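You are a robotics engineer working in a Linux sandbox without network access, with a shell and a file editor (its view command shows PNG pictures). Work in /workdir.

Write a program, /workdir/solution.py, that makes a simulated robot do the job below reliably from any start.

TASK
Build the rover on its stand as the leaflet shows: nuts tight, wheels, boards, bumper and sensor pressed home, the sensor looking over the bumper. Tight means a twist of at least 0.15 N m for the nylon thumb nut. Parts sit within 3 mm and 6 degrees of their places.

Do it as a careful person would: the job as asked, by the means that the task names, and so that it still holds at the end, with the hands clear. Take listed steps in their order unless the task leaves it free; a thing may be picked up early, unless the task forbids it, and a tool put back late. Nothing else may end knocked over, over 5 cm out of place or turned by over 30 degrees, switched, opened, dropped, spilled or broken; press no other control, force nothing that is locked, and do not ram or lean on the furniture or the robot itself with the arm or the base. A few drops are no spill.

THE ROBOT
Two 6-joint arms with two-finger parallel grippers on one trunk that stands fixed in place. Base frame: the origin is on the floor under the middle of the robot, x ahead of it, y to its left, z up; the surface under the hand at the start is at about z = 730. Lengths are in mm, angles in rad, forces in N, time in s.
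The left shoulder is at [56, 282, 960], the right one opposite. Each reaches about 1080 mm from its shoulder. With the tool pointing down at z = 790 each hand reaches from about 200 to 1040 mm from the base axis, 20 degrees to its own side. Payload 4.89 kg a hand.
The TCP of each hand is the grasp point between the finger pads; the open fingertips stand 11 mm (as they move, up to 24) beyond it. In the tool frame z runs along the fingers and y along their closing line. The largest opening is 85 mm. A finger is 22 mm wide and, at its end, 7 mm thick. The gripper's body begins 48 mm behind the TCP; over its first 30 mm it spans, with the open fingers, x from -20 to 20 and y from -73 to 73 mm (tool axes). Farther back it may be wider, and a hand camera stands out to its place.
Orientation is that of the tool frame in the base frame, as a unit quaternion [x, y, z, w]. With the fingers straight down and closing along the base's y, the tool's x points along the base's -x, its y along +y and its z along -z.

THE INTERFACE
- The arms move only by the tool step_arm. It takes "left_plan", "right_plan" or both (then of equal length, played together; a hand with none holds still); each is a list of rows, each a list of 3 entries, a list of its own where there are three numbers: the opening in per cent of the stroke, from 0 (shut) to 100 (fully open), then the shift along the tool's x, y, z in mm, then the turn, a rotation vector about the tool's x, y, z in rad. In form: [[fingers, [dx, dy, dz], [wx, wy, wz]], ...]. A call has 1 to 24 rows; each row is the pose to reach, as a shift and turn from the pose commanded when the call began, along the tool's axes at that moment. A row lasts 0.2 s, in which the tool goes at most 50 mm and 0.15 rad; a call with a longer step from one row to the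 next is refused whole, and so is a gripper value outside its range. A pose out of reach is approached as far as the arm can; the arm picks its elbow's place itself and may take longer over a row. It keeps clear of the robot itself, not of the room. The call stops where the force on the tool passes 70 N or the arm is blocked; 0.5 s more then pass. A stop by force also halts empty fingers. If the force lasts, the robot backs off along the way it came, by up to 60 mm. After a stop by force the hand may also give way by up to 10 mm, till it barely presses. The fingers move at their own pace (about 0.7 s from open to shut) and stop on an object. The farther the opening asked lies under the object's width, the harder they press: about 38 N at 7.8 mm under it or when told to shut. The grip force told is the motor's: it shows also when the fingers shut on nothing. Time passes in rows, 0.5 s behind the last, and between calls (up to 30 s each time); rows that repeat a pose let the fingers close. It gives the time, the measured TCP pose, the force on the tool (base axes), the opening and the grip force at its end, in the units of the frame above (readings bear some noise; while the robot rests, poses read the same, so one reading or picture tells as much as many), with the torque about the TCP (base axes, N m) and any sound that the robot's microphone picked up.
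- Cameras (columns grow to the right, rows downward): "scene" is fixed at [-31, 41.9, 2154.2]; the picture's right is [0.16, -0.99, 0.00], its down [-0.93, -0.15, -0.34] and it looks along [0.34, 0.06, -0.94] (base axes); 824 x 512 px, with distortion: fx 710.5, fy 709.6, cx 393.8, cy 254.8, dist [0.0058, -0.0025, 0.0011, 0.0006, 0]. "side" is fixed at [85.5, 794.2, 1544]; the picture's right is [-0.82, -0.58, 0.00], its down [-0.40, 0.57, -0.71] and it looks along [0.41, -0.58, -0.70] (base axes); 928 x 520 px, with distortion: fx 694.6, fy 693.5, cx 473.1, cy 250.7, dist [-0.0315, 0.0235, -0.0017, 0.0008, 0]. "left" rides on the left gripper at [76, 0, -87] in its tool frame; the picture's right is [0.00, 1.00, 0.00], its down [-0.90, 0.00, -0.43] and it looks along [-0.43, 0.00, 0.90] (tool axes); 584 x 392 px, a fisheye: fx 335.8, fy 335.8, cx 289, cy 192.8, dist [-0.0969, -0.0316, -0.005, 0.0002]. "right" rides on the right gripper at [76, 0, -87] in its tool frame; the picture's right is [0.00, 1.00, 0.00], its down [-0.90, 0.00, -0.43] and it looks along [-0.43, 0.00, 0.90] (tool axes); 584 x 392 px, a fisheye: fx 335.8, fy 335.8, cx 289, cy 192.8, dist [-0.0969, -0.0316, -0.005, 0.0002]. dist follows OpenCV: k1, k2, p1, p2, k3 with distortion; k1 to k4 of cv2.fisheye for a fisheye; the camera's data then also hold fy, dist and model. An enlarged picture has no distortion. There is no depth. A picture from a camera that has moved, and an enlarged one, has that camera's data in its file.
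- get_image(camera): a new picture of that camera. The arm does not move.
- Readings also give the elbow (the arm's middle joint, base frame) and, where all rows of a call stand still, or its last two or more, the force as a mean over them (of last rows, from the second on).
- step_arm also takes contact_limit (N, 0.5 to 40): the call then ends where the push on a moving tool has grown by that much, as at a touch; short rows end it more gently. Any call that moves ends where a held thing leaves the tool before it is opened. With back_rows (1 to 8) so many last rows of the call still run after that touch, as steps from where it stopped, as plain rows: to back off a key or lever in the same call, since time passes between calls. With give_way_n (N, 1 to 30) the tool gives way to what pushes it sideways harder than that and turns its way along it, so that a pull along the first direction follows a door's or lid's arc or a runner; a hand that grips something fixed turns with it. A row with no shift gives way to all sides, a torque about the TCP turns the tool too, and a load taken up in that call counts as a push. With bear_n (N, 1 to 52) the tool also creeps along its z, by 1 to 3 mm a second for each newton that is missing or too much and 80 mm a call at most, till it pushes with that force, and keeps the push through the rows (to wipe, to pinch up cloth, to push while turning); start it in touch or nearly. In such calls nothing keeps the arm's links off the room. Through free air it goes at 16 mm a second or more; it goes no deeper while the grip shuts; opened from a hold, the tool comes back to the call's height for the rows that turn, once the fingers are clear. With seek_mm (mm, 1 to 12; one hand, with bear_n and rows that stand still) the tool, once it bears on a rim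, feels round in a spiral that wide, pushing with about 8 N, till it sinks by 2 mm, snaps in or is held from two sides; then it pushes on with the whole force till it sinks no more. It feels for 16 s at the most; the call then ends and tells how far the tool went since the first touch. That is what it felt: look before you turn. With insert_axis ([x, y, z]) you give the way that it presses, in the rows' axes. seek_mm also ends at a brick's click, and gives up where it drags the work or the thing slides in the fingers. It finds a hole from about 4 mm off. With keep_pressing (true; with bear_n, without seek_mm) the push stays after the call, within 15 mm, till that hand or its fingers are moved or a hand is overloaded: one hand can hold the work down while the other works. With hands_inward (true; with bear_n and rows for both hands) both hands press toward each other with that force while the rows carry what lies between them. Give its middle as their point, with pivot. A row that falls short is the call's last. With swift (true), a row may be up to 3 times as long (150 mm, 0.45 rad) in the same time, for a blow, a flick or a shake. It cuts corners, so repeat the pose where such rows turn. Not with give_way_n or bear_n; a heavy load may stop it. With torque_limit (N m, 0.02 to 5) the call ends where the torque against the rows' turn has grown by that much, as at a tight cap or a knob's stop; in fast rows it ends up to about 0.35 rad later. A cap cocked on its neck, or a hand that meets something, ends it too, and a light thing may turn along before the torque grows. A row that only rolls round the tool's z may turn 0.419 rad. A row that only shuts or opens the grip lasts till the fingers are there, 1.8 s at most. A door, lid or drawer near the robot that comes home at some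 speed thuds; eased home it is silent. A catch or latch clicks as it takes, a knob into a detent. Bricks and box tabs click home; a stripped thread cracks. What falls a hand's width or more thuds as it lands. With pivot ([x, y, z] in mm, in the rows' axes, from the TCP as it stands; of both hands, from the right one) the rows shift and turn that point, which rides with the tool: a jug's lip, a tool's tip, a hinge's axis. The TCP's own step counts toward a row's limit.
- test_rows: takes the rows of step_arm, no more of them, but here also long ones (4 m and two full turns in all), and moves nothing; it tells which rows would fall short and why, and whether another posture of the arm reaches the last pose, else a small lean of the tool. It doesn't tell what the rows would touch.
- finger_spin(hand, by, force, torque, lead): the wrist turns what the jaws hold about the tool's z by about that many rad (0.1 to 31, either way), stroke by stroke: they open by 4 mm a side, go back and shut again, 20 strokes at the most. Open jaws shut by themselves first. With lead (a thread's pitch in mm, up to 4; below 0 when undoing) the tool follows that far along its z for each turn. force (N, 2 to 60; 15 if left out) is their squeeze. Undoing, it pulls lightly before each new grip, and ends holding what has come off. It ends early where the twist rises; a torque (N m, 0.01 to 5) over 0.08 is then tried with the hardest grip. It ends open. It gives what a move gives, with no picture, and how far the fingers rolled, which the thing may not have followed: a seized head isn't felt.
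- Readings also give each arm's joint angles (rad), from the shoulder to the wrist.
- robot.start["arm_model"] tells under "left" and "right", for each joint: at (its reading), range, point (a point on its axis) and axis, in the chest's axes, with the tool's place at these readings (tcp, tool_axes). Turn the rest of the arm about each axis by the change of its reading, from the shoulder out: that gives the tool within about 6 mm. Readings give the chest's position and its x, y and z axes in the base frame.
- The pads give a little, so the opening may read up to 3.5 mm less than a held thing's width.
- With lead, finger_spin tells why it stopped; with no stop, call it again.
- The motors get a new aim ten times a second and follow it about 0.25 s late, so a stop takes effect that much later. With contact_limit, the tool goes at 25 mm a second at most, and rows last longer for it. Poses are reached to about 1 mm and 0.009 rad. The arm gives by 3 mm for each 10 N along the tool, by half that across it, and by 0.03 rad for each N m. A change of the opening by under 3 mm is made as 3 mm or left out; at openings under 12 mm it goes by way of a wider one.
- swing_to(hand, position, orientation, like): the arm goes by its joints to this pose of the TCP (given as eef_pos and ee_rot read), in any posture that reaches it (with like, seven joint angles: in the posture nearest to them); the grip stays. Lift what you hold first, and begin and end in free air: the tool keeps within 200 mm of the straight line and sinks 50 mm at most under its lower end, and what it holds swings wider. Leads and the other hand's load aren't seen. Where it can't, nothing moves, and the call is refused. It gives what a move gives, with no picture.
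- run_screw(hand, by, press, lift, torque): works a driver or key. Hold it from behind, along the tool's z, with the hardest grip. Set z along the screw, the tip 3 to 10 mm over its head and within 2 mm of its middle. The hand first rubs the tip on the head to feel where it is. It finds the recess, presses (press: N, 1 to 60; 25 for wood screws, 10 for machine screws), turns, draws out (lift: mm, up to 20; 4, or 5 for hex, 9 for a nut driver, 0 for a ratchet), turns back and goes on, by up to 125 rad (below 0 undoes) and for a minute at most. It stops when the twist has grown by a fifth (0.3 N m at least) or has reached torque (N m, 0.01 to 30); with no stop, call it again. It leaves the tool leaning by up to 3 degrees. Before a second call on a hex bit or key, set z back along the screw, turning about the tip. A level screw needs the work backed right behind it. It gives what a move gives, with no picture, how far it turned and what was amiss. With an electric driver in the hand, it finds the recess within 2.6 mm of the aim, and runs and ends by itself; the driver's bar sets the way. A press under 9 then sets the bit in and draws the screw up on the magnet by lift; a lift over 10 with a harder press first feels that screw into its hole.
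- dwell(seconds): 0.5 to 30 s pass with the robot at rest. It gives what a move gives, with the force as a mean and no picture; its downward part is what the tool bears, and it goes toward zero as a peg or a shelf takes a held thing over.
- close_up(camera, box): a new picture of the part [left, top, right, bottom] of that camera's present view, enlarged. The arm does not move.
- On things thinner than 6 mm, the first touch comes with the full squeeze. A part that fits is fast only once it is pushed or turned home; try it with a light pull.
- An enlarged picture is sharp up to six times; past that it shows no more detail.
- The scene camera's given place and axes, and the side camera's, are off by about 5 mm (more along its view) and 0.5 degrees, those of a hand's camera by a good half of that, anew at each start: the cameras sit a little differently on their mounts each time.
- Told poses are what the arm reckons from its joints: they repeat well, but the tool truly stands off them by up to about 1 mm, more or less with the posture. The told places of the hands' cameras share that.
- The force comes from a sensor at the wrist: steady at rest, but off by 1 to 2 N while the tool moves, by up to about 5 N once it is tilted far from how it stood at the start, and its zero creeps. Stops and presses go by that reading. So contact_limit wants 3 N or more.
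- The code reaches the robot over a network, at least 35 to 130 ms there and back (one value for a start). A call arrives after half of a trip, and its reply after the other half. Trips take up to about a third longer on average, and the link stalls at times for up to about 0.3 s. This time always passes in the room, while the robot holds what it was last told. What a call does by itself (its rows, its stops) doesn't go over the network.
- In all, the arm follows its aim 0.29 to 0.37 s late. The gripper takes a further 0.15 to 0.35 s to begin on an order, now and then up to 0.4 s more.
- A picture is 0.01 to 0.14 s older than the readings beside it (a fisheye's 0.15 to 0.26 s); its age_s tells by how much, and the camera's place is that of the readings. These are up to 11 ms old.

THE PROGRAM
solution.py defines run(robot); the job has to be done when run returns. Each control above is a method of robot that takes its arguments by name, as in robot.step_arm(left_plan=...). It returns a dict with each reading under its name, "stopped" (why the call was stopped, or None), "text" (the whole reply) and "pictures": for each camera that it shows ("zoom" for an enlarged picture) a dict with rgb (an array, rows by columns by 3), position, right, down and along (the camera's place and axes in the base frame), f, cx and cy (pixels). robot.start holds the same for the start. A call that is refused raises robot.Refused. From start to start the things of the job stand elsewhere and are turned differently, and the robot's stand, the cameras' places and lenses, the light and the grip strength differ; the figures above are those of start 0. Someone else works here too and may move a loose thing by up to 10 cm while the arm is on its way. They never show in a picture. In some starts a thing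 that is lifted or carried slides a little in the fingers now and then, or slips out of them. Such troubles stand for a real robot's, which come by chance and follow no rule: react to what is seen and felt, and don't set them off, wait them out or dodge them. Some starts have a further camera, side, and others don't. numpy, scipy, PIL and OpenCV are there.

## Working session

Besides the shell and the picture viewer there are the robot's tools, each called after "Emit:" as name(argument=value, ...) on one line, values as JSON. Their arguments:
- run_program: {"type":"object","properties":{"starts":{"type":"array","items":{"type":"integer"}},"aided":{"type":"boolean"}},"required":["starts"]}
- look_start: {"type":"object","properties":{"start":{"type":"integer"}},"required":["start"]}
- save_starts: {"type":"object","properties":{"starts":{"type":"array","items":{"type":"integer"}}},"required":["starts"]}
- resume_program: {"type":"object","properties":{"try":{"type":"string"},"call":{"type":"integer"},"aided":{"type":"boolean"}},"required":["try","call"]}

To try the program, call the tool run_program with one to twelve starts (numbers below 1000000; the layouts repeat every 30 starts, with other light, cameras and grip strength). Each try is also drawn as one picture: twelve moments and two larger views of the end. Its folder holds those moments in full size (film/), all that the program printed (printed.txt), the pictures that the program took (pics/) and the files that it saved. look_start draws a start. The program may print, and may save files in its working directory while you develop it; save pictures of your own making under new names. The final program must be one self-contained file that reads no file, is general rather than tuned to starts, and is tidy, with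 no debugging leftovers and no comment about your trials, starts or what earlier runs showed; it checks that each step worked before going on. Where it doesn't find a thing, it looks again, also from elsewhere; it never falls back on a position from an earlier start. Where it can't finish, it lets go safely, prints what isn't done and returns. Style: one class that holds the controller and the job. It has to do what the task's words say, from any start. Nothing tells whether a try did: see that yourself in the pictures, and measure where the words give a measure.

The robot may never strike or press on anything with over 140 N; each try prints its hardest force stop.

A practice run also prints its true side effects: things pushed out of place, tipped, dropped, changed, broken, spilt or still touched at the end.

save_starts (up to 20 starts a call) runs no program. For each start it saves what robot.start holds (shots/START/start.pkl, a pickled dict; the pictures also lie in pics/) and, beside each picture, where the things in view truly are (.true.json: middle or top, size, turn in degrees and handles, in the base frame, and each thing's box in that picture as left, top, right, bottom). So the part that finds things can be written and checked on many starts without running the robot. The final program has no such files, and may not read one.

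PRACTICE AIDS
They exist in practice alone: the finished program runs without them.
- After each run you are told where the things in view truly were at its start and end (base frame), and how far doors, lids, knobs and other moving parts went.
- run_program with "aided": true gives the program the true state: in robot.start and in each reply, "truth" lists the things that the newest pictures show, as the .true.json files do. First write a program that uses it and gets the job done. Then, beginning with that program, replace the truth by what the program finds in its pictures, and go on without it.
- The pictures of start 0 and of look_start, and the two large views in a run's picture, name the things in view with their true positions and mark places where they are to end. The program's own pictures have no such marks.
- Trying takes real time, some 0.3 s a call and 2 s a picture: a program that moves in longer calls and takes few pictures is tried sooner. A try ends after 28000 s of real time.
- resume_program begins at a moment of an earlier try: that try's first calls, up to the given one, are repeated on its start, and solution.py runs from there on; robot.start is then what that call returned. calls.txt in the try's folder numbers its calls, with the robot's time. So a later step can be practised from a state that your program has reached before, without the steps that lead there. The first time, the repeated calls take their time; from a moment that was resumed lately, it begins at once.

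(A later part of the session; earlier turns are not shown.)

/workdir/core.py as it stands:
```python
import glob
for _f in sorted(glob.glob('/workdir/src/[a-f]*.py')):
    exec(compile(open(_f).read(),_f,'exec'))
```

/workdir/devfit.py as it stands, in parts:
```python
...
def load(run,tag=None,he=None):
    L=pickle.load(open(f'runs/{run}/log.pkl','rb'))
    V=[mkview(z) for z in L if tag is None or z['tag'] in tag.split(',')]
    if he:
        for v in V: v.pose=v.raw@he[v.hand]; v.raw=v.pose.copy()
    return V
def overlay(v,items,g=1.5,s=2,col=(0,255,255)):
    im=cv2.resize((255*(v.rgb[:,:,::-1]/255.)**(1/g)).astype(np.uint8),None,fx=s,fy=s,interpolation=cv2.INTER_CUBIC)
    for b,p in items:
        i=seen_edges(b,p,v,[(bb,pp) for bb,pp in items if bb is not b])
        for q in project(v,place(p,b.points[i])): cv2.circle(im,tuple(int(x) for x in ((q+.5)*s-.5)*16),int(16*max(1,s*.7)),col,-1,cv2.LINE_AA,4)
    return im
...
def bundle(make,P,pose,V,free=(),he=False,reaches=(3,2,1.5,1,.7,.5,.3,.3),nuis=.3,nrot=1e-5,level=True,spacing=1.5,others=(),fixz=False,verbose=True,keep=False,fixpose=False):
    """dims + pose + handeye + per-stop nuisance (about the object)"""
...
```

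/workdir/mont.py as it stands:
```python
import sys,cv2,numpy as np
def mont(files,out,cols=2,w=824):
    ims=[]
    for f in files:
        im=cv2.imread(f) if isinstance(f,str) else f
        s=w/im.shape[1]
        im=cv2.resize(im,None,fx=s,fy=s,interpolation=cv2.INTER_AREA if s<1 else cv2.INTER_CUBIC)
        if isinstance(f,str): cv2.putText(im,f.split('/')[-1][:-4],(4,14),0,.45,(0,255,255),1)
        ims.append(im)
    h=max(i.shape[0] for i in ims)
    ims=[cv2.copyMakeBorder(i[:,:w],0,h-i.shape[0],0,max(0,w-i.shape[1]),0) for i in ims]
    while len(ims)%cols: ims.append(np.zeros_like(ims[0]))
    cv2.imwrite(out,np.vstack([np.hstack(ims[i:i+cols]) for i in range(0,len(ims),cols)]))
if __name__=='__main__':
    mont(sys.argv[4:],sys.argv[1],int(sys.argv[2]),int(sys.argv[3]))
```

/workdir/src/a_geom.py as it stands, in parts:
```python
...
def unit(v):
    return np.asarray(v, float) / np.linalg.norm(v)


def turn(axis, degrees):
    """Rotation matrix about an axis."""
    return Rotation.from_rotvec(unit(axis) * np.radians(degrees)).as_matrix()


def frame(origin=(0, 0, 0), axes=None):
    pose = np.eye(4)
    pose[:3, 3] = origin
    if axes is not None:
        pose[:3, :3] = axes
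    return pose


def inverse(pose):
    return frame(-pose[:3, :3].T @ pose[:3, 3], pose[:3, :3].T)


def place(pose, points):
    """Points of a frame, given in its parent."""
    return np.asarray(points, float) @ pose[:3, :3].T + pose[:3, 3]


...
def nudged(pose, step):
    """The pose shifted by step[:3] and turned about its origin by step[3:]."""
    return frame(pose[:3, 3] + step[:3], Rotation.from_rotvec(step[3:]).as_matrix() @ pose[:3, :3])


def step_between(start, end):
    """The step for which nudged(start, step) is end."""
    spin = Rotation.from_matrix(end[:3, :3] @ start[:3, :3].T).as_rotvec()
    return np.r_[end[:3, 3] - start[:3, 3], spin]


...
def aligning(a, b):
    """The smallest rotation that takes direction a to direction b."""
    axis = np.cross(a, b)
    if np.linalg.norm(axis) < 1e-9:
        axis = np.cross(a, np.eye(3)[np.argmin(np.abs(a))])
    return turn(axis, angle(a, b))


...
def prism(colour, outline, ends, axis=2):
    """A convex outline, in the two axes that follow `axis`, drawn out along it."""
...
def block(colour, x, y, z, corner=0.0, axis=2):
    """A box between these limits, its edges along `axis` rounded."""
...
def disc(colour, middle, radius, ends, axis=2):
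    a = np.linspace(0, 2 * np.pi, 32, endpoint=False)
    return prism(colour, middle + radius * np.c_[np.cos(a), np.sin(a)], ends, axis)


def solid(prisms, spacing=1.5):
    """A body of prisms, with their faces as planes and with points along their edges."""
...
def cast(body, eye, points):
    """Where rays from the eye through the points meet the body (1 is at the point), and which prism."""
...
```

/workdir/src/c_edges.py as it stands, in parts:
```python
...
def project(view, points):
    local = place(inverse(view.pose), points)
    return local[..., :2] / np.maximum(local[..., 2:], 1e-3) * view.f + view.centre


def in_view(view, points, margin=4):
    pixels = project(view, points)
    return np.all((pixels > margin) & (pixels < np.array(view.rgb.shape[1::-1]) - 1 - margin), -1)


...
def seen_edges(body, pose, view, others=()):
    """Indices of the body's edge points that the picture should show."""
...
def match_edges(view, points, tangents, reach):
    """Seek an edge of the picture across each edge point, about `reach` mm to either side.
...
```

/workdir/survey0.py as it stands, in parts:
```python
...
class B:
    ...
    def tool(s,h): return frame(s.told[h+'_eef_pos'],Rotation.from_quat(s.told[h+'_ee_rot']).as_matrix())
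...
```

View /workdir/v/a.png

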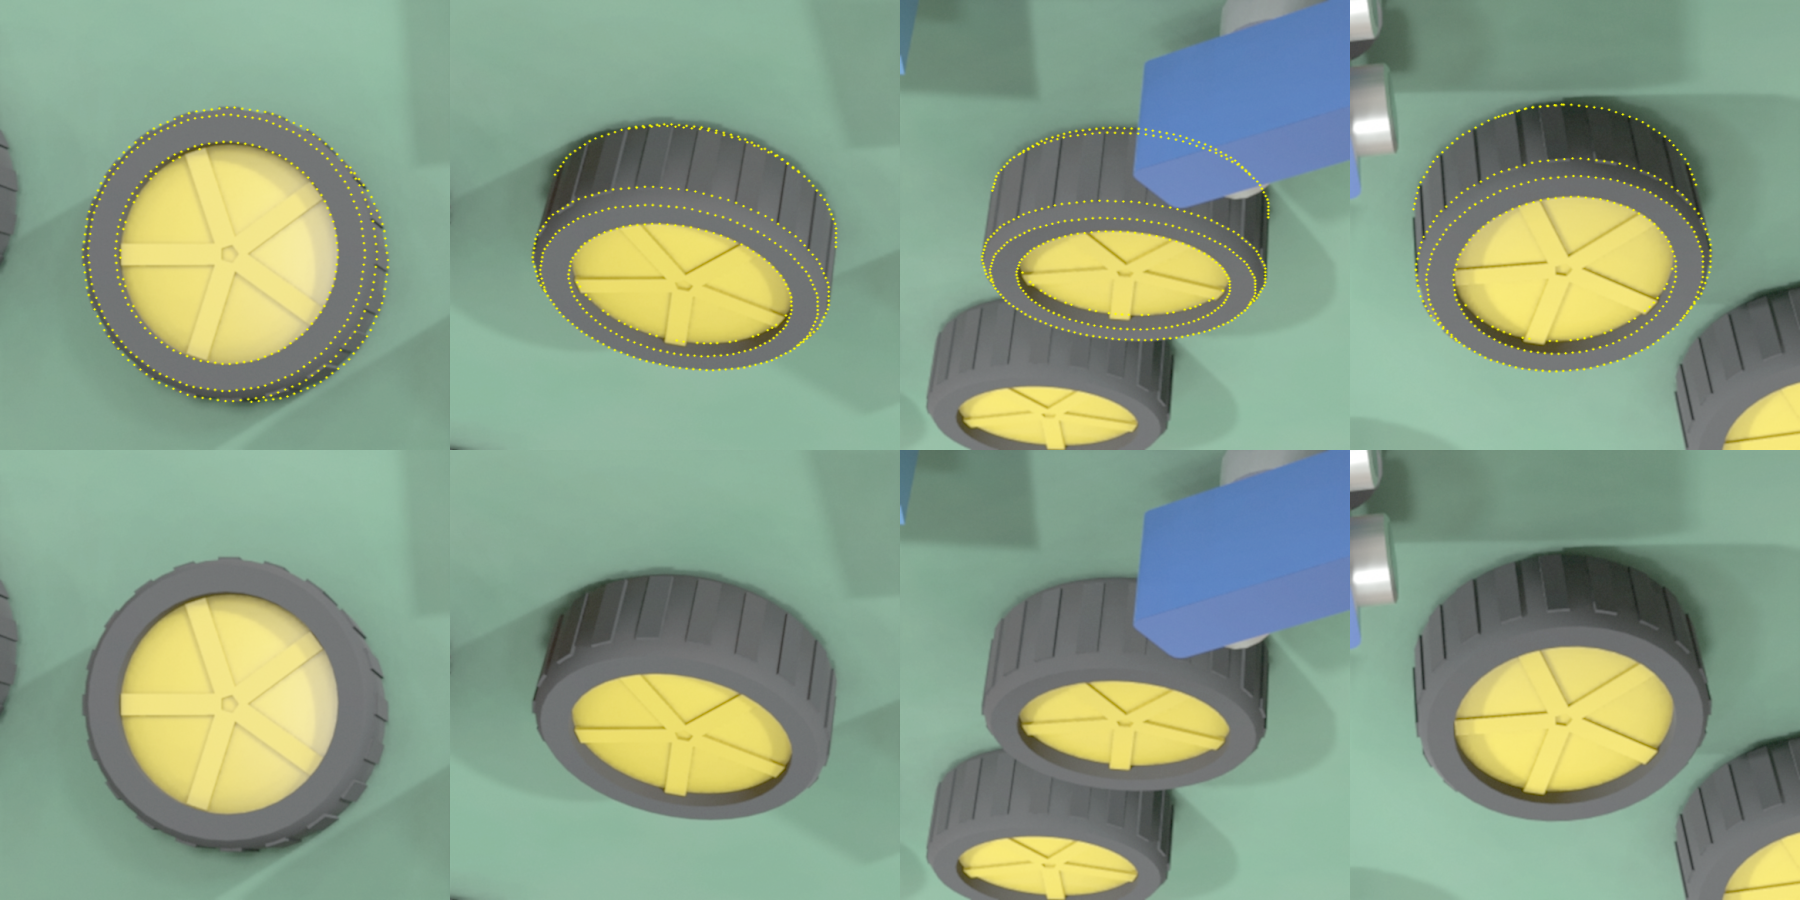

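```bash
cd /workdir && cat > src/b_parts.py <<'EOF'
# ---------------------------------------------------------------- the kit, in mm

def span(half, middle=0.0):
    return middle - half, middle + half


def wall(colour, axis, length, inner, thick, height):
    """A wall along x or y, bevelled inside at the top; `thick` is signed and points outward."""
    outline = np.array([(inner, 0), (inner + thick, 0), (inner + thick, height),
                        (inner + np.sign(thick), height), (inner, height - 1.1)])
    return prism(colour, outline[:, ::-1] if axis else outline, length, axis)


def pocket(colour, x, half_x, half_y, thick, height):
    return ([wall(colour, 0, span(half_x + thick, x), s * half_y, s * thick, height) for s in (1, -1)]
            + [wall(colour, 1, span(half_y + thick), x + s * half_x, s * thick, height) for s in (1, -1)])


def ring(colour, inner, outer, ends):
    a = np.linspace(0, 2 * np.pi, 21)
    rays = np.c_[np.cos(a), np.sin(a)]
    return [prism(colour, [inner * p, outer * p, outer * q, inner * q], ends) for p, q in zip(rays, rays[1:])]


def arrow(base, tip, y, half):
    return prism("white", [(base, y - half), (base, y + half), (tip, y)], (0, 0.1))


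def board(colour, half_x, half_y, pins, parts):
    """A circuit board on two plugs, and the ways to hold it by its edges."""
    plugs = [block("black", span(2.55, s * (half_x - 5.5)), span(1.27 * n + 0.2), (0, 8.2))
             for s, n in zip((-1, 1), pins)]
    holds = [(1, span(half_x - 2), span(half_y), (8.2, 9.9)), (0, span(half_x), span(half_y - 2), (8.2, 9.9))]
    return [block(colour, span(half_x), span(half_y), (8.2, 9.9), 1.7)] + parts + plugs, holds


def chassis_prisms():
    """The chassis on its stand; the origin is on top of the plate, x points to the front."""
    prisms = [block("slate", span(90), span(59), (-2.9, 0), 5.4), block("slate", (90, 106), span(30), (-2.9, 0)),
              block("wood", (-99, 115), span(45), (-STAND_HEIGHT, -2.9), 3.5), arrow(46, 60.3, 0, 8.3)]
    prisms += pocket("slate", 0, 36.6, 19.6, 2.2, 6.2) + pocket("slate", 97, 5.2, 15.2, 1.9, 9)
    for s, far in ((1, 110.3), (-1, -94.3)):
        prisms += [disc("slate", (72 * s, 0), 7.9, (0, 23.8)), disc("steel", (72 * s, 0), 3, (23.8, STUD_TOP)),
                   block("wood", span(20), span(3.6, 63.3 * s), (-2.9, 3), 1.5),
                   block("wood", span(3.6, far), span(20), (-2.9, 3), 1.5)]
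        for t in (1, -1):
            across = (33.1 * t, 57.9 * t)
            prisms += [wall("grey", 0, (8.1 * s, 77.9 * s), 35.6 * t, -2.5 * t, 10),
                       wall("grey", 0, (8.1 * s, 57 * s), 55.4 * t, 2.5 * t, 10),
                       wall("grey", 1, across, 10.6 * s, -2.5 * s, 10), wall("grey", 1, across, 75.4 * s, 2.5 * s, 10)]
    return prisms


def deck_prisms():
    sockets = [(-61.5, 31, 2, 2), (-32.5, 31, 2, 4), (-4, 25.5, 8, 2),
               (-56.5, -30, 2, 6), (-33.5, -30, 2, 3), (-4, -25.5, 5, 2)]
    return ([block("orange", span(86), span(55), (-2.5, 0))] + pocket("orange", 40, 6.2, 11.7, 2.5, 13)
            + [block("black", span(1.27 * nx + 2.12, x), span(1.27 * ny + 2.12, y), (0, 8.2))
               for x, y, nx, ny in sockets]
            + [arrow(62, 80.2, 32 * s, 10.2) for s in (1, -1)]
            + [disc("any", (72 * s, 0), 3.3, (0, 0.1)) for s in (1, -1)])


def kind(name, prisms, holds=(), ups="+z", count=1, alike=1):
    """One kind of part.

    holds: (closing axis, x, y, z limits) of boxes whose two faces the pads may take.
    ups: which of its axes can point up when it rests.  alike: how many turns about z leave it the same.
    """
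    axes = {"x": EX, "y": EY, "z": EZ}
    rests = [aligning(axes[up[1]] * float(up[0] + "1"), EZ) for up in ups.split()]
    turns = [frame(axes=turn(EZ, 360 * k / alike)) for k in range(alike)]
    return Record(name=name, body=solid(prisms), holds=holds, rests=rests, count=count, turns=turns,
                  round=alike > 2, grasps=None)


STAND_HEIGHT, STUD_TOP, MAT_THICKNESS = 32.5, 35.5, 11.0
MAT = block("mat", span(160), span(400), (-MAT_THICKNESS, 0))
CHASSIS = kind("chassis", chassis_prisms())
DECK = kind("deck", deck_prisms(), [(1, (-12, 4), span(30.2), (0, 8.2)), (0, (31.3, 48.7), span(14.2), (0, 13))])
BATTERY = kind("battery",
               [block("blue", span(36), span(19), (1.6, 19.7)), block("blue", span(34.7), span(17.7), (0, 1.6)),
                block("white", span(22), span(15), (19.7, 19.8))],
               [(1, span(36), span(19), (1.6, 19.7)), (0, span(36), span(19), (1.6, 19.7))], "+z -z +y -y", alike=2)
MOTOR = kind("motor",
             [block("teal", (-5, 32), span(11), (0, 19), 2.7), block("steel", (-26, -5), span(10), (0.9, 18.1), 6.2, 0),
              block("black", (-32, -26), span(11), (0, 19), 2.7), disc("white", (21, 0), 4.2, (19, 22.6)),
              disc("white", (21, 0), 2.7, (22.6, 32.7))] + [disc("steel", (1, y), 1.6, (19, 19.1)) for y in span(7.5)],
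             [(0, span(32), span(8.5), (0, 19)), (1, (-5, 29), span(11), (0, 19)), (2, (-5, 16), span(11), (0, 19))],
             "+z +y -y", count=4)
WHEEL = kind("wheel",
             [disc("yellow", (0, 0), 21, (16.6, 16.7)), disc("yellow", (0, 0), 20.6, (-0.1, 0.3)),
              disc("black", (0, 0), 27.8, (2.3, 16.6)), disc("black", (0, 0), 26.1, (0, 2.3)),
              disc("any", (0, 0), 3.3, (-0.2, 0.3))] + ring("black", 21.1, 26.2, (16.6, 19.7)),
             [(1, span(3), span(27.4), (2.3, 17.1))], "+z -z +x", count=4, alike=24)
NUT = kind("nut",
           [disc("white", (0, 0), 11.3, (4, 14)), disc("white", (0, 0), 6.5, (0, 4)),
            disc("hole", (0, 0), 3.3, (14, 14.1)), disc("hole", (0, 0), 3.6, (-0.1, 0.3))],
           [(1, span(3), span(11.2), (4, 14))], "+z -z +x", count=2, alike=24)
CONTROLLER = kind("controller", *board("purple", 31, 16, (5, 8), [
    block("beige", (-5, 13), (-5, 11), (9.9, 13), 1), block("beige", (-29.6, -20.4), (-1.6, 7.6), (9.9, 13.1), 1.5),
    block("black", (19.5, 24.6), (-1.5, 7.6), (9.9, 11.1))]), "+z -z")
RECEIVER = kind("receiver", *board("green", 20, 12, (4, 2), [block("beige", (-5, 13), span(8), (9.9, 18), 1)]), "+z -z")
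DRIVER = kind("motor driver", *board("red", 17, 15, (3, 6), [block("black", (-7, 11), span(9), (9.9, 21.8))]), "+z -z")
SERVO = kind("servo",
             [block("moss", span(11.5), span(6), (0, 24)), disc("moss", (0, 0), 5.8, (24, 27.6)),
              disc("steel", (0, 0), 2.4, (27.6, 34.7))],
             [(1, span(11.5), span(6), (0, 24)), (0, span(11.5), span(6), (0, 24))], "+z +y +x", alike=2)
SENSOR = kind("sensor",
              [block("navy", (-10, 4), span(23), (8, 30), 2.3), disc("grey", (0, 0), 11, (0, 8))]
              + [disc("steel", (y, 19), 8, (4, 10.5), 0) for y in span(13)],
              [(1, (-7.7, 1.7), span(23), (8, 30)), (0, (-10, 10.5), span(15), (13, 25))], "+z +x -x -z")
BUMPER = kind("bumper",
              [block("yellow", span(5.1), span(47.8), (9.3, 21.3), 4.3), block("black", span(5), span(15), (0, 9.3))],
              [(0, span(5.1), span(40), (9.3, 21.3)), (2, span(5.1), span(43), (9.3, 21.3))], "+z +x -z", alike=2)
LOOSE = [DECK, BATTERY, WHEEL, BUMPER, MOTOR, CONTROLLER, DRIVER, SENSOR, RECEIVER, SERVO, NUT]
EOF
cat >> src/c_edges.py <<'EOF'


FREE = np.full(6, 1e3)
LEVEL = np.array([1e3, 1e3, 1e3, 1e-5, 1e-5, 1e3])


def edge_rows(body, pose, view, index, reach):
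    """Least-squares rows that move a body onto its edges in one picture: points, directions, gaps, weights."""
    points = place(pose, body.points[index])
    across, gap, clear = match_edges(view, points, body.tangents[index] @ pose[:3, :3].T, reach)
    return points, across, gap, clear * body.stretch[index] / (1 + (gap / (0.8 * reach)) ** 2)


def fit(body, pose, views, reaches, others=(), spread=FREE, prior=None):
    """Refine a body's pose on its edges. Along each base axis it stays within about `spread` of `prior`."""
    pivot = frame(body.middle)
    prior = (pose if prior is None else prior) @ pivot
    stiffness = (EDGE_NOISE / np.asarray(spread, float)) ** 2
    for reach in reaches:
        middle = pose @ pivot
        normal, right = np.diag(stiffness + [0.3, 0.3, 0.3, 30, 30, 30]), stiffness * step_between(middle, prior)
        for view in views:
            index = seen_edges(body, pose, view, others)
            if len(index) > 5:
                points, across, gap, weight = edge_rows(body, pose, view, index, reach)
                rows = np.c_[across, np.cross(points - middle[:3, 3], across)]
                normal += rows.T @ (rows * weight[:, None])
                right += rows.T @ (weight * gap)
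        pose = nudged(middle, np.linalg.solve(normal, right)) @ inverse(pivot)
    return pose


def edge_share(body, pose, views, others=(), within=0.6):
    """The share of a body's visible edges that the pictures bear out, and their length."""
    good = total = 0.0
    for view in views:
        index = seen_edges(body, pose, view, others)
        if len(index) > 5:
            _, gap, clear = match_edges(view, place(pose, body.points[index]),
                                        body.tangents[index] @ pose[:3, :3].T, 1.5 * within)
            good += np.sum(clear * body.stretch[index] * np.exp(-0.5 * (gap / within) ** 2))
            total += body.stretch[index].sum()
    return good / (total + 1e-6), total


EDGE_NOISE = 1.0
EOF
cat > devtruth.py <<'EOF'
from devfit import *
import json,glob
NAMES={'battery pack':BATTERY,'gear motor':MOTOR,'top deck':DECK,'head servo':SERVO,'rover wheel':WHEEL,'nylon thumb nut':NUT,'drive controller':CONTROLLER,'motor driver board':DRIVER,'remote receiver':RECEIVER}
def truth(k):
    T={}
    for f in glob.glob(f'/workdir/shots/{k%30}/pics/*.true.json'):
        for t in json.load(open(f))['things']: T[(t['name'],tuple(t['centre']))]=t
    return [(NAMES[t['name']],t) for t in T.values()]
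EOF
python -c "
import time; t=time.time()
from devtruth import *
print(time.time()-t,[(k.name,len(k.body.points),len(k.body.normals)) for k in LOOSE+[CHASSIS]])
mat=solid([MAT],6)
for k in range(12):
    V=load(f'009_start{k}'); out=[]
    for h in SIDES:
        v=[x for x in V if x.tag=='chassis' and x.hand==h][0]
        c=v.tool[:3,3]+[-6+33,-115*SIDES[h],0]; best=None
        for dx in (-8,0,8):
          for dy in (-8,0,8):
            p=fit(CHASSIS.body,frame((c[0]+dx,c[1]+dy,773.5),turn(EZ,180)),[v],(5,3,2,1,.6),spread=[1e3,1e3,.01,1e-5,1e-5,1e3]); s=edge_share(CHASSIS.body,p,[v])[0]
            if best is None or s>best[0]: best=(s,p)
        s,p=best
        T=[x for x in V if x.tag=='tile' and x.hand==h]
        m=fit(mat,p@frame((33,0,-32.5)),T,(6,4,2,1,1),spread=[1e3,1e3,.01,1e-5,1e-5,1e3])
        out+=[round(s,2),p[:2,3],round(np.degrees(np.arctan2(-p[1,0],-p[0,0])),1),'mat',(inverse(p)@m)[:2,3],round(np.degrees(np.arctan2(-m[1,0],-m[0,0])),1)]
    print(k,*out)
"
```

```text
0.8247594833374023 [('deck', 1794, 148), ('battery', 722, 18), ('wheel', 1416, 290), ('bumper', 560, 28), ('motor', 1552, 202), ('controller', 736, 84), ('motor driver', 456, 40), ('sensor', 1070, 124), ('receiver', 524, 56), ('servo', 508, 74), ('nut', 512, 136), ('chassis', 8540, 447)]
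0 0.58 [585.45  88.12] -0.4 mat [33.   1.4] -0.3 0.51 [593.15  82.69] -0.1 mat [32.73 -4.06] -0.0
1 0.61 [638.19 -63.52] -0.2 mat [33.02  2.1 ] -0.1 0.39 [639.9  -64.74] 0.3 mat [31.91 -3.14] 0.0
2 0.38 [639.45 -65.05] -0.1 mat [28.23 -0.51] 0.1 0.63 [639.14 -65.77] 0.1 mat [32.66 -2.08] 0.1
3 0.53 [636.51 -17.45] 0.1 mat [33.04  1.76] 0.0 0.57 [638.64 -15.1 ] -0.0 mat [32.61 -3.62] 0.0
4 0.68 [688.36  33.22] -0.2 mat [32.74  2.37] -0.2 0.46 [683.62  36.14] -0.2 mat [31.91 -1.27] -0.3
5 0.62 [691.57  38.1 ] 0.1 mat [32.77  1.96] 0.1 0.41 [687.26  32.49] -0.2 mat [32.46 -1.37] 0.1
6 0.67 [634.9   34.29] 0.1 mat [32.63  2.34] 0.1 0.5 [635.68  35.94] 0.0 mat [33.14 -2.59] 0.1
7 0.61 [591.82  85.28] -0.1 mat [32.29  3.11] -0.1 0.44 [584.59  86.77] -0.1 mat [34.96  0.47] 0.1
8 0.4 [590.02 -17.96] -0.2 mat [32.65  1.34] 0.1 0.46 [587.71 -16.36] -0.1 mat [32.71 -2.66] -0.1
9 0.33 [539.12  37.48] 0.3 mat [32.56  1.88] -0.1 0.39 [539.31  37.26] 0.1 mat [33.04  0.46] -0.1
10 0.41 [591.49 -67.31] 0.0 mat [30.06  0.07] 0.1 0.61 [585.83 -67.13] 0.0 mat [33.04 -2.58] 0.1
11 0.59 [538.08 -13.91] -0.2 mat [32.87  2.41] -0.1 0.61 [541.98 -12.87] 0.2 mat [32.57 -2.04] 0.1
```

```bash
cd /workdir && python -c "
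from devtruth import *
def leaf(p):
    u=np.array([p.z1-p.z0,p.x1-p.x0]); n=np.array([u[1],-u[0]])/np.linalg.norm(u)*3
    a=np.array([p.z0,p.x0]); b=np.array([p.z1,p.x1])
    return [prism('white',[a,b,b+n,a+n],(p.y0,p.y1),1),block('mat',(p.m0,p.m1),(p.n0,p.n1),(-43.5,-32.5))]
for k,c in ((7,(588,86)),(4,(686,35)),(9,(539,37)),(1,(639,-64))):
    V=load(f'009_start{k}')
    for v in V: v.pose=fit(CHASSIS.body,frame((*c,773.5),turn(EZ,180)),[v],(5,3,2,1),spread=[1e3,1e3,.01,1e-5,1e-5,1e3]) if v.tag=='chassis' else v.pose
    ch={v.hand:v.pose for v in V if v.tag=='chassis'}
    C=frame((*c,773.5),turn(EZ,180))
    W=[v for v in V if v.tag!='chassis']
    for v in W: v.pose=C@inverse(ch[v.hand])@v.pose; v.raw=v.pose.copy()
    P=dict(x0=-142,z0=-41,x1=-300,z1=250,y0=-200,y1=200,m0=-127,m1=193,n0=-400,n1=400)
    P,_,_=bundle(leaf,P,C,W,free=P.keys(),reaches=(25,20,15,10,7,5,3,2,2),nuis=1.5,nrot=.003,spacing=8,fixpose=True)
    if k==7: mont([overlay(v,[(solid(leaf(Record(**P)),8),C)],1,s=1) for v in W if v.tag!='tile'],'v/a.png',3,584)
"
```

```text
pose [588.   86.  773.5] [  0.   0. 180.] med 0.21 inl 0.5 nuis [ 5.08  3.51 14.64  0.96  1.05  0.47]
{'x0': -137.89, 'z0': -34.7, 'x1': -296.64, 'z1': 236.67, 'y0': -207.04, 'y1': 210.59, 'm0': -126.07, 'm1': 188.65, 'n0': -392.05, 'n1': 393.21}
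pose [686.   35.  773.5] [  0.   0. 180.] med 0.288 inl 0.41 nuis [ 9.5  10.84 16.51  1.08  1.41  0.54]
{'x0': -142.68, 'z0': -33.78, 'x1': -290.72, 'z1': 249.95, 'y0': -204.88, 'y1': 182.19, 'm0': -128.31, 'm1': 184.43, 'n0': -398.65, 'n1': 380.98}
pose [539.   37.  773.5] [  -0.   -0. -180.] med 0.313 inl 0.42 nuis [0.97 1.73 1.89 0.23 0.46 0.12]
{'x0': -148.29, 'z0': -38.29, 'x1': -302.26, 'z1': 222.72, 'y0': -215.83, 'y1': 198.64, 'm0': -127.25, 'm1': 195.2, 'n0': -403.61, 'n1': 399.93}
pose [639.  -64.  773.5] [   0.    0. -180.] med 0.146 inl 0.6 nuis [3.29 2.57 5.95 0.3  0.88 0.13]
{'x0': -136.77, 'z0': -32.58, 'x1': -295.63, 'z1': 224.45, 'y0': -208.92, 'y1': 209.18, 'm0': -126.3, 'm1': 189.39, 'n0': -393.48, 'n1': 393.32}
```

View /workdir/v/a.png

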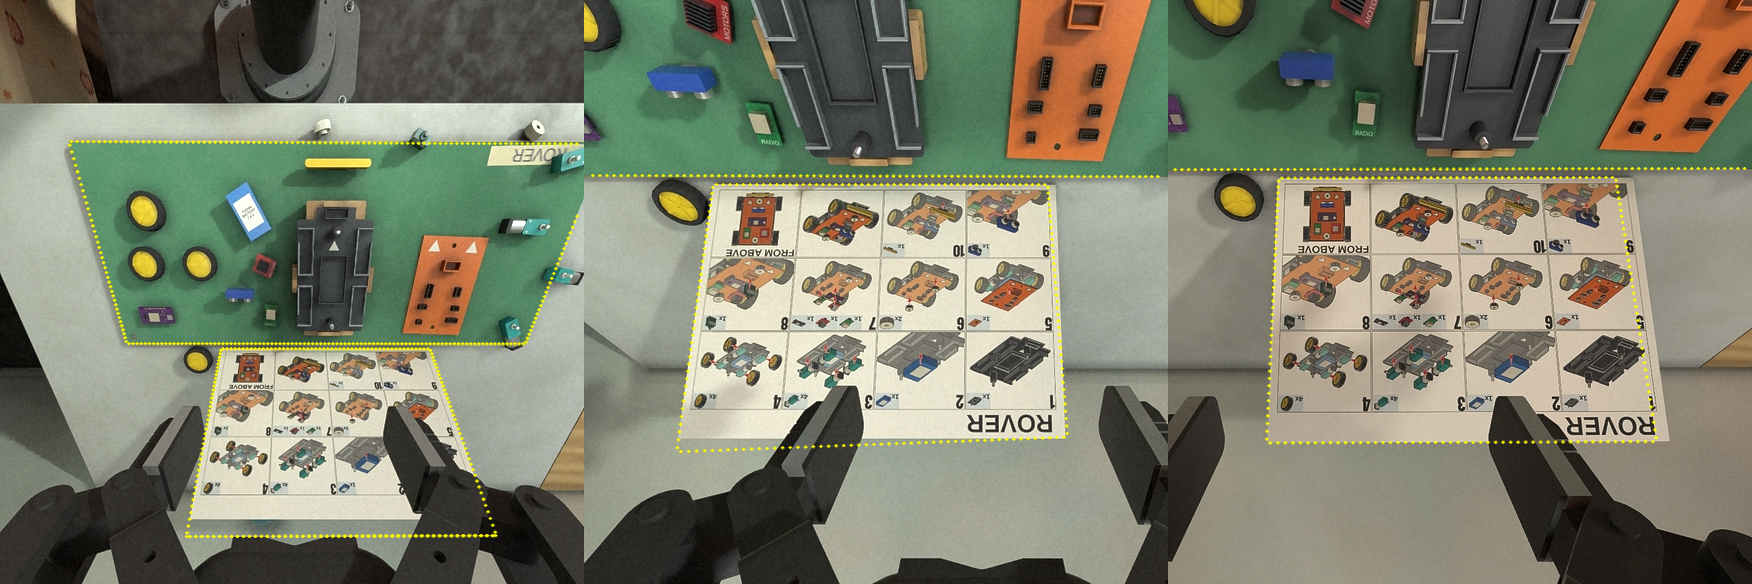

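```bash
cd /workdir && python -c "
from devtruth import *
V=load('009_start7'); c=(588,86); C=frame((*c,773.5),turn(EZ,180))
ch={v.hand:fit(CHASSIS.body,C,[v],(5,3,2,1,1),spread=[1e3,1e3,1e3,1e-5,1e-5,1e3]) for v in V if v.tag=='chassis'}
W=[v for v in V if v.tag in('over','leaf')]
for v in W: v.pose=inverse(ch[v.hand])@v.pose
px=[[(219,348),(432,348),(191,519),(488,519)],[(128,184),(471,185),(96,438),(483,438)],[(110,178),(462,178),(100,441),(501,441)]]
for i in range(4):
    A=np.zeros((3,3));b=np.zeros(3)
    for v,p in zip(W,px):
        d=unit(v.pose[:3,:3]@np.r_[(np.array(p[i])-v.centre)/v.f,1]); M=np.eye(3)-np.outer(d,d); A+=M; b+=M@v.pose[:3,3]
    print(np.linalg.solve(A,b))
mat=None
def m(p): return [block('mat',(p.m0,p.m1),(p.n0,p.n1),(-43.5,-32.5))]
for k,c in ((7,(588,86)),(4,(686,35)),(9,(539,37)),(1,(639,-64))):
    V=load(f'009_start{k}'); C=frame((*c,773.5),turn(EZ,180))
    ch={v.hand:fit(CHASSIS.body,C,[v],(5,3,2,1,1),spread=[1e3,1e3,1e3,1e-5,1e-5,1e3]) for v in V if v.tag=='chassis'}
    W=[v for v in V if v.tag=='tile']
    for v in W: v.pose=C@inverse(ch[v.hand])@v.pose; v.raw=v.pose.copy()
    P=dict(m0=-127,m1=193,n0=-400,n1=400); bundle(m,P,C,W,free=P.keys(),reaches=(5,3,2,2),nuis=.01,spacing=8,fixpose=True)
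"
```

```text
[-140.74  212.6   -40.6 ]
[-139.97 -211.48  -38.68]
[-295.32  210.52  218.18]
[-292.97 -212.17  219.72]
pose [588.   86.  773.5] [ -0.  -0. 180.] med 0.202 inl 0.55 nuis [0.02 0.   0.   0.   0.   0.  ]
{'m0': -127.05, 'm1': 192.59, 'n0': -397.7, 'n1': 397.37}
pose [686.   35.  773.5] [   0.    0. -180.] med 0.146 inl 0.62 nuis [0.01 0.   0.   0.   0.   0.  ]
{'m0': -127.2, 'm1': 192.48, 'n0': -397.95, 'n1': 397.51}
pose [539.   37.  773.5] [   0.    0. -180.] med 0.151 inl 0.73 nuis [0.01 0.   0.   0.   0.   0.  ]
{'m0': -127.03, 'm1': 192.86, 'n0': -397.58, 'n1': 398.02}
pose [639.  -64.  773.5] [   0.    0. -180.] med 0.148 inl 0.66 nuis [0.01 0.   0.   0.   0.   0.  ]
{'m0': -126.97, 'm1': 193.07, 'n0': -397.44, 'n1': 398.83}
```

```bash
cd /workdir && cat > boot.py <<'EOF'
from devtruth import *
import collections
S=collections.defaultdict(list); POS={}
def surf(body,pose,v,others=()):
    px=project(v,place(pose,body.corners)); lo,hi=np.maximum(px.min(0),0),np.minimum(px.max(0),583)
    X,Y=np.meshgrid(np.arange(int(lo[0]),int(hi[0])),np.arange(int(lo[1]),int(hi[1])))
    if X.size<50: return {}
    P=place(inverse(pose)@v.pose,np.c_[(np.c_[X.ravel(),Y.ravel()]-v.centre)/v.f,np.ones(X.size)]*300)
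    t,w=cast(body,place(inverse(pose),v.pose[:3,3]),P); c=np.where(np.isfinite(t),body.colours[w],'').reshape(X.shape); out={}
    for n in set(body.colours):
        m=cv2.erode((c==n).astype(np.uint8),np.ones((4,4)),borderValue=0)>0
        if m.any(): q=v.smooth[Y[m],X[m]]; out[n]=q[np.random.choice(len(q),min(len(q),150))]
    return out
CH={0:(588,85),1:(639,-64),2:(639,-65),3:(638,-16),4:(686,35),5:(689,35),6:(635,35),7:(588,86),8:(589,-17),9:(539,37),10:(588,-67),11:(540,-13)}
MATS={}
for k in range(12):
    V=load(f'009_start{k}'); C=frame((*CH[k],773.5),turn(EZ,180))
    ch={v.hand:fit(CHASSIS.body,C,[v],(5,3,2,1,1),spread=[1e3,1e3,1e3,1e-5,1e-5,1e3]) for v in V if v.tag=='chassis'}
    Ct=frame((round((CH[k][0]-38.5)/50)*50+38.5,round((CH[k][1]-35)/50)*50+35,773.5),turn(EZ,180))
    T=[v for v in V if v.tag in('tile','chassis')]
    for v in T: v.pose=Ct@inverse(ch[v.hand])@v.pose
    for h in SIDES:
        px=np.vstack([v.smooth[::4,::4].reshape(-1,3) for v in T if v.hand==h]); m=(px[:,1]>1.25*px[:,0])&(px[:,1]>1.1*px[:,2]); ref=np.median(px[m],0); MATS[k,h]=ref
        for v in T:
            if v.hand==h: v.gain=np.array([70,128,84])/ref
    for v in T:
        if v.tag=='chassis':
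            for n,q in surf(CHASSIS.body,Ct,v).items(): S[n].append(q*v.gain)
        else:
            g=np.random.uniform((-130,-470,-32.5),(240,470,-32.5),(400,3)); w=place(Ct,g); ok=in_view(v,w)&(np.abs(g[:,1])>120)
            for kind_,t in truth(k): ok&=np.linalg.norm(w[:,:2]-t['centre'][:2],axis=1)>kind_.body.radius+8
            on=(np.abs(g[:,0]-33)<155)&(np.abs(g[:,1])<392); off=(np.abs(g[:,0]-33)>165)|(np.abs(g[:,1])>403)
            for n,m in(('mat',on),('table',off)):
                q=project(v,w[ok&m]).astype(int); S[n].append(v.smooth[q[:,1],q[:,0]]*v.gain)
    for kind_,t in truth(k):
        if t['tilt']>2: continue
        c=np.array(t['centre']); W=[v for v in T if v.tag=='tile' and in_view(v,c+np.array([(1,1,0),(-1,-1,0),(1,-1,0),(-1,1,0)])*kind_.body.radius*.7).all()][:1]
        if not W: continue
        best=(0,None)
        for a in range(1 if kind_.round else 4):
            R=turn(EZ,t['yaw']+90*a); p=frame(c-R@kind_.body.middle,R); p=fit(kind_.body,p,W,(2,1,.7),spread=[1e3,1e3,.1,1e-5,1e-5,1e3]); s=edge_share(kind_.body,p,W)[0]
            if s>best[0]: best=(s,p,a)
        POS.setdefault(kind_.name,[]).append((round(best[0],2),best[2]))
        for n,q in surf(kind_.body,best[1],W[0]).items(): S[n+' '+kind_.name[-5:]].append(q*W[0].gain)
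    # sensor and bumper by plain colour
    for v in T:
        q=v.smooth*v.gain; m=cv2.erode(((q[...,2]>1.45*q[...,1])&(q[...,2]>1.6*q[...,0])&(q[...,1]<1.5*q[...,0])).astype(np.uint8),np.ones((5,5)))>0
        if m.sum()>200: S['navy'].append(q[m][::10])
pickle.dump(dict(S),open('colours.pkl','wb'))
for n,x in POS.items(): print(n,np.percentile([a for a,b in x],(0,25,50,100)),collections.Counter(b for a,b in x))
print(np.array(list(MATS.values())).round().T)
for n in sorted(S):
    q=np.vstack(S[n])+5; F=np.c_[np.log(q[:,0]/q[:,1]),np.log(q[:,2]/q[:,1]),np.log(q.mean(1))]
    print(f'{n:14s}',np.median(q-5,0).round(),'u',np.percentile(F[:,0],(3,50,97)),'v',np.percentile(F[:,1],(3,50,97)),'l',np.percentile(F[:,2],(3,50,97)))
EOF
time python boot.py
```

```text
battery [0.69 0.83 0.86 0.97] Counter({3: 7, 1: 5})
motor [0.41 0.74 0.78 0.87] Counter({2: 32})
servo [0.51 0.53 0.6  0.76] Counter({0: 5, 2: 5})
wheel [0.57 0.61 0.63 0.77] Counter({0: 48})
nut [0.37 0.65 0.67 0.82] Counter({0: 19})
controller [0.65 0.8  0.81 0.88] Counter({0: 12})
motor driver [0.61 0.7  0.77 0.86] Counter({1: 11})
receiver [0.67 0.73 0.75 0.83] Counter({1: 11})
[[ 60.  64.  62.  61.  68.  61.  79.  64.  70.  78.  75.  67.  71.  80.  83.  67.  63.  59.  64.  59.  68.  66.  67.  62.]
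 [101. 102.  95.  88. 106.  98. 123.  99. 106. 117. 121. 114. 109. 121. 131. 101.  95.  94. 101.  91. 107.  99. 104.  95.]
 [ 80.  78.  70.  64.  80.  75.  93.  74.  80.  88.  99.  93.  79.  88.  97.  73.  69.  73.  73.  65.  80.  73.  76.  68.]]
beige eiver    [150. 166. 122.] u [-0.27 -0.1  -0.08] v [-0.42 -0.29 -0.27] l [4.52 5.02 5.17]
beige oller    [166. 184. 142.] u [-0.16 -0.11 -0.09] v [-0.31 -0.27 -0.15] l [4.88 5.13 5.58]
black motor    [68. 81. 71.] u [-0.25 -0.17 -0.11] v [-0.28 -0.13 -0.08] l [3.66 4.36 4.63]
black oller    [51. 60. 53.] u [-0.17 -0.14 -0.08] v [-0.15 -0.12 -0.04] l [3.96 4.08 4.23]
black river    [32. 32. 29.] u [-0.17 -0.08  0.64] v [-0.16 -0.1  -0.03] l [2.82 3.6  4.11]
black wheel    [44. 52. 44.] u [-0.22 -0.15 -0.09] v [-0.29 -0.14 -0.1 ] l [3.42 3.94 4.12]
blue ttery     [ 90. 158. 199.] u [-0.82 -0.53 -0.38] v [0.1  0.21 0.33] l [4.74 5.03 5.32]
green eiver    [ 42. 122.  62.] u [-1.17 -0.96 -0.4 ] v [-0.69 -0.63 -0.34] l [4.03 4.38 4.99]
grey           [ 90. 112.  98.] u [-0.23 -0.2  -0.16] v [-0.16 -0.12 -0.09] l [3.46 4.65 5.07]
hole nut       [42. 53. 36.] u [-0.54 -0.17 -0.08] v [-0.43 -0.35 -0.2 ] l [3.1  3.87 4.83]
mat            [ 72. 133.  87.] u [-0.62 -0.58 -0.53] v [-0.43 -0.41 -0.37] l [4.25 4.63 4.82]
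moss servo     [ 70. 113.  86.] u [-0.77 -0.44 -0.28] v [-0.45 -0.25 -0.18] l [3.86 4.55 4.98]
purple oller   [81. 68. 91.] u [0.   0.15 0.26] v [-0.15  0.26  0.4 ] l [4.18 4.44 4.83]
red river      [142.  54.  47.] u [0.25 0.85 1.32] v [-0.21 -0.14 -0.06] l [3.95 4.45 5.01]
slate          [58. 70. 62.] u [-0.2  -0.17 -0.13] v [-0.14 -0.11 -0.08] l [3.73 4.22 4.59]
steel          [146. 161. 134.] u [-0.18 -0.13  0.  ] v [-0.24 -0.18 -0.11] l [4.61 5.02 5.64]
steel motor    [158. 185. 155.] u [-0.28 -0.16 -0.08] v [-0.33 -0.18 -0.1 ] l [4.44 5.14 5.72]
steel servo    [127. 159. 137.] u [-0.31 -0.2  -0.18] v [-0.25 -0.15 -0.12] l [4.12 4.99 5.16]
table          [150. 178. 146.] u [-0.19 -0.17 -0.13] v [-0.22 -0.19 -0.16] l [4.63 5.09 5.31]
teal motor     [ 78. 169. 142.] u [-1.08 -0.72 -0.55] v [-0.31 -0.17 -0.14] l [4.14 4.9  5.1 ]
white          [207. 241. 197.] u [-0.17 -0.15 -0.13] v [-0.22 -0.2  -0.16] l [5.25 5.39 5.53]
white motor    [167. 197. 159.] u [-0.25 -0.16 -0.12] v [-0.27 -0.21 -0.17] l [4.73 5.19 5.49]
white nut      [203. 238. 191.] u [-0.17 -0.15 -0.11] v [-0.26 -0.22 -0.19] l [4.75 5.38 5.54]
white ttery    [218. 257. 215.] u [-0.18 -0.16 -0.13] v [-0.19 -0.18 -0.14] l [5.22 5.46 5.76]
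wood           [160. 153.  96.] u [-0.04  0.04  0.1 ] v [-0.55 -0.45 -0.33] l [4.43 4.95 5.21]
yellow wheel   [191. 193.  56.] u [-0.05 -0.01  0.02] v [-1.52 -1.14 -0.68] l [4.59 5.02 5.29]
real	0m42.237s
user	0m58.165s
sys	0m7.013s
```

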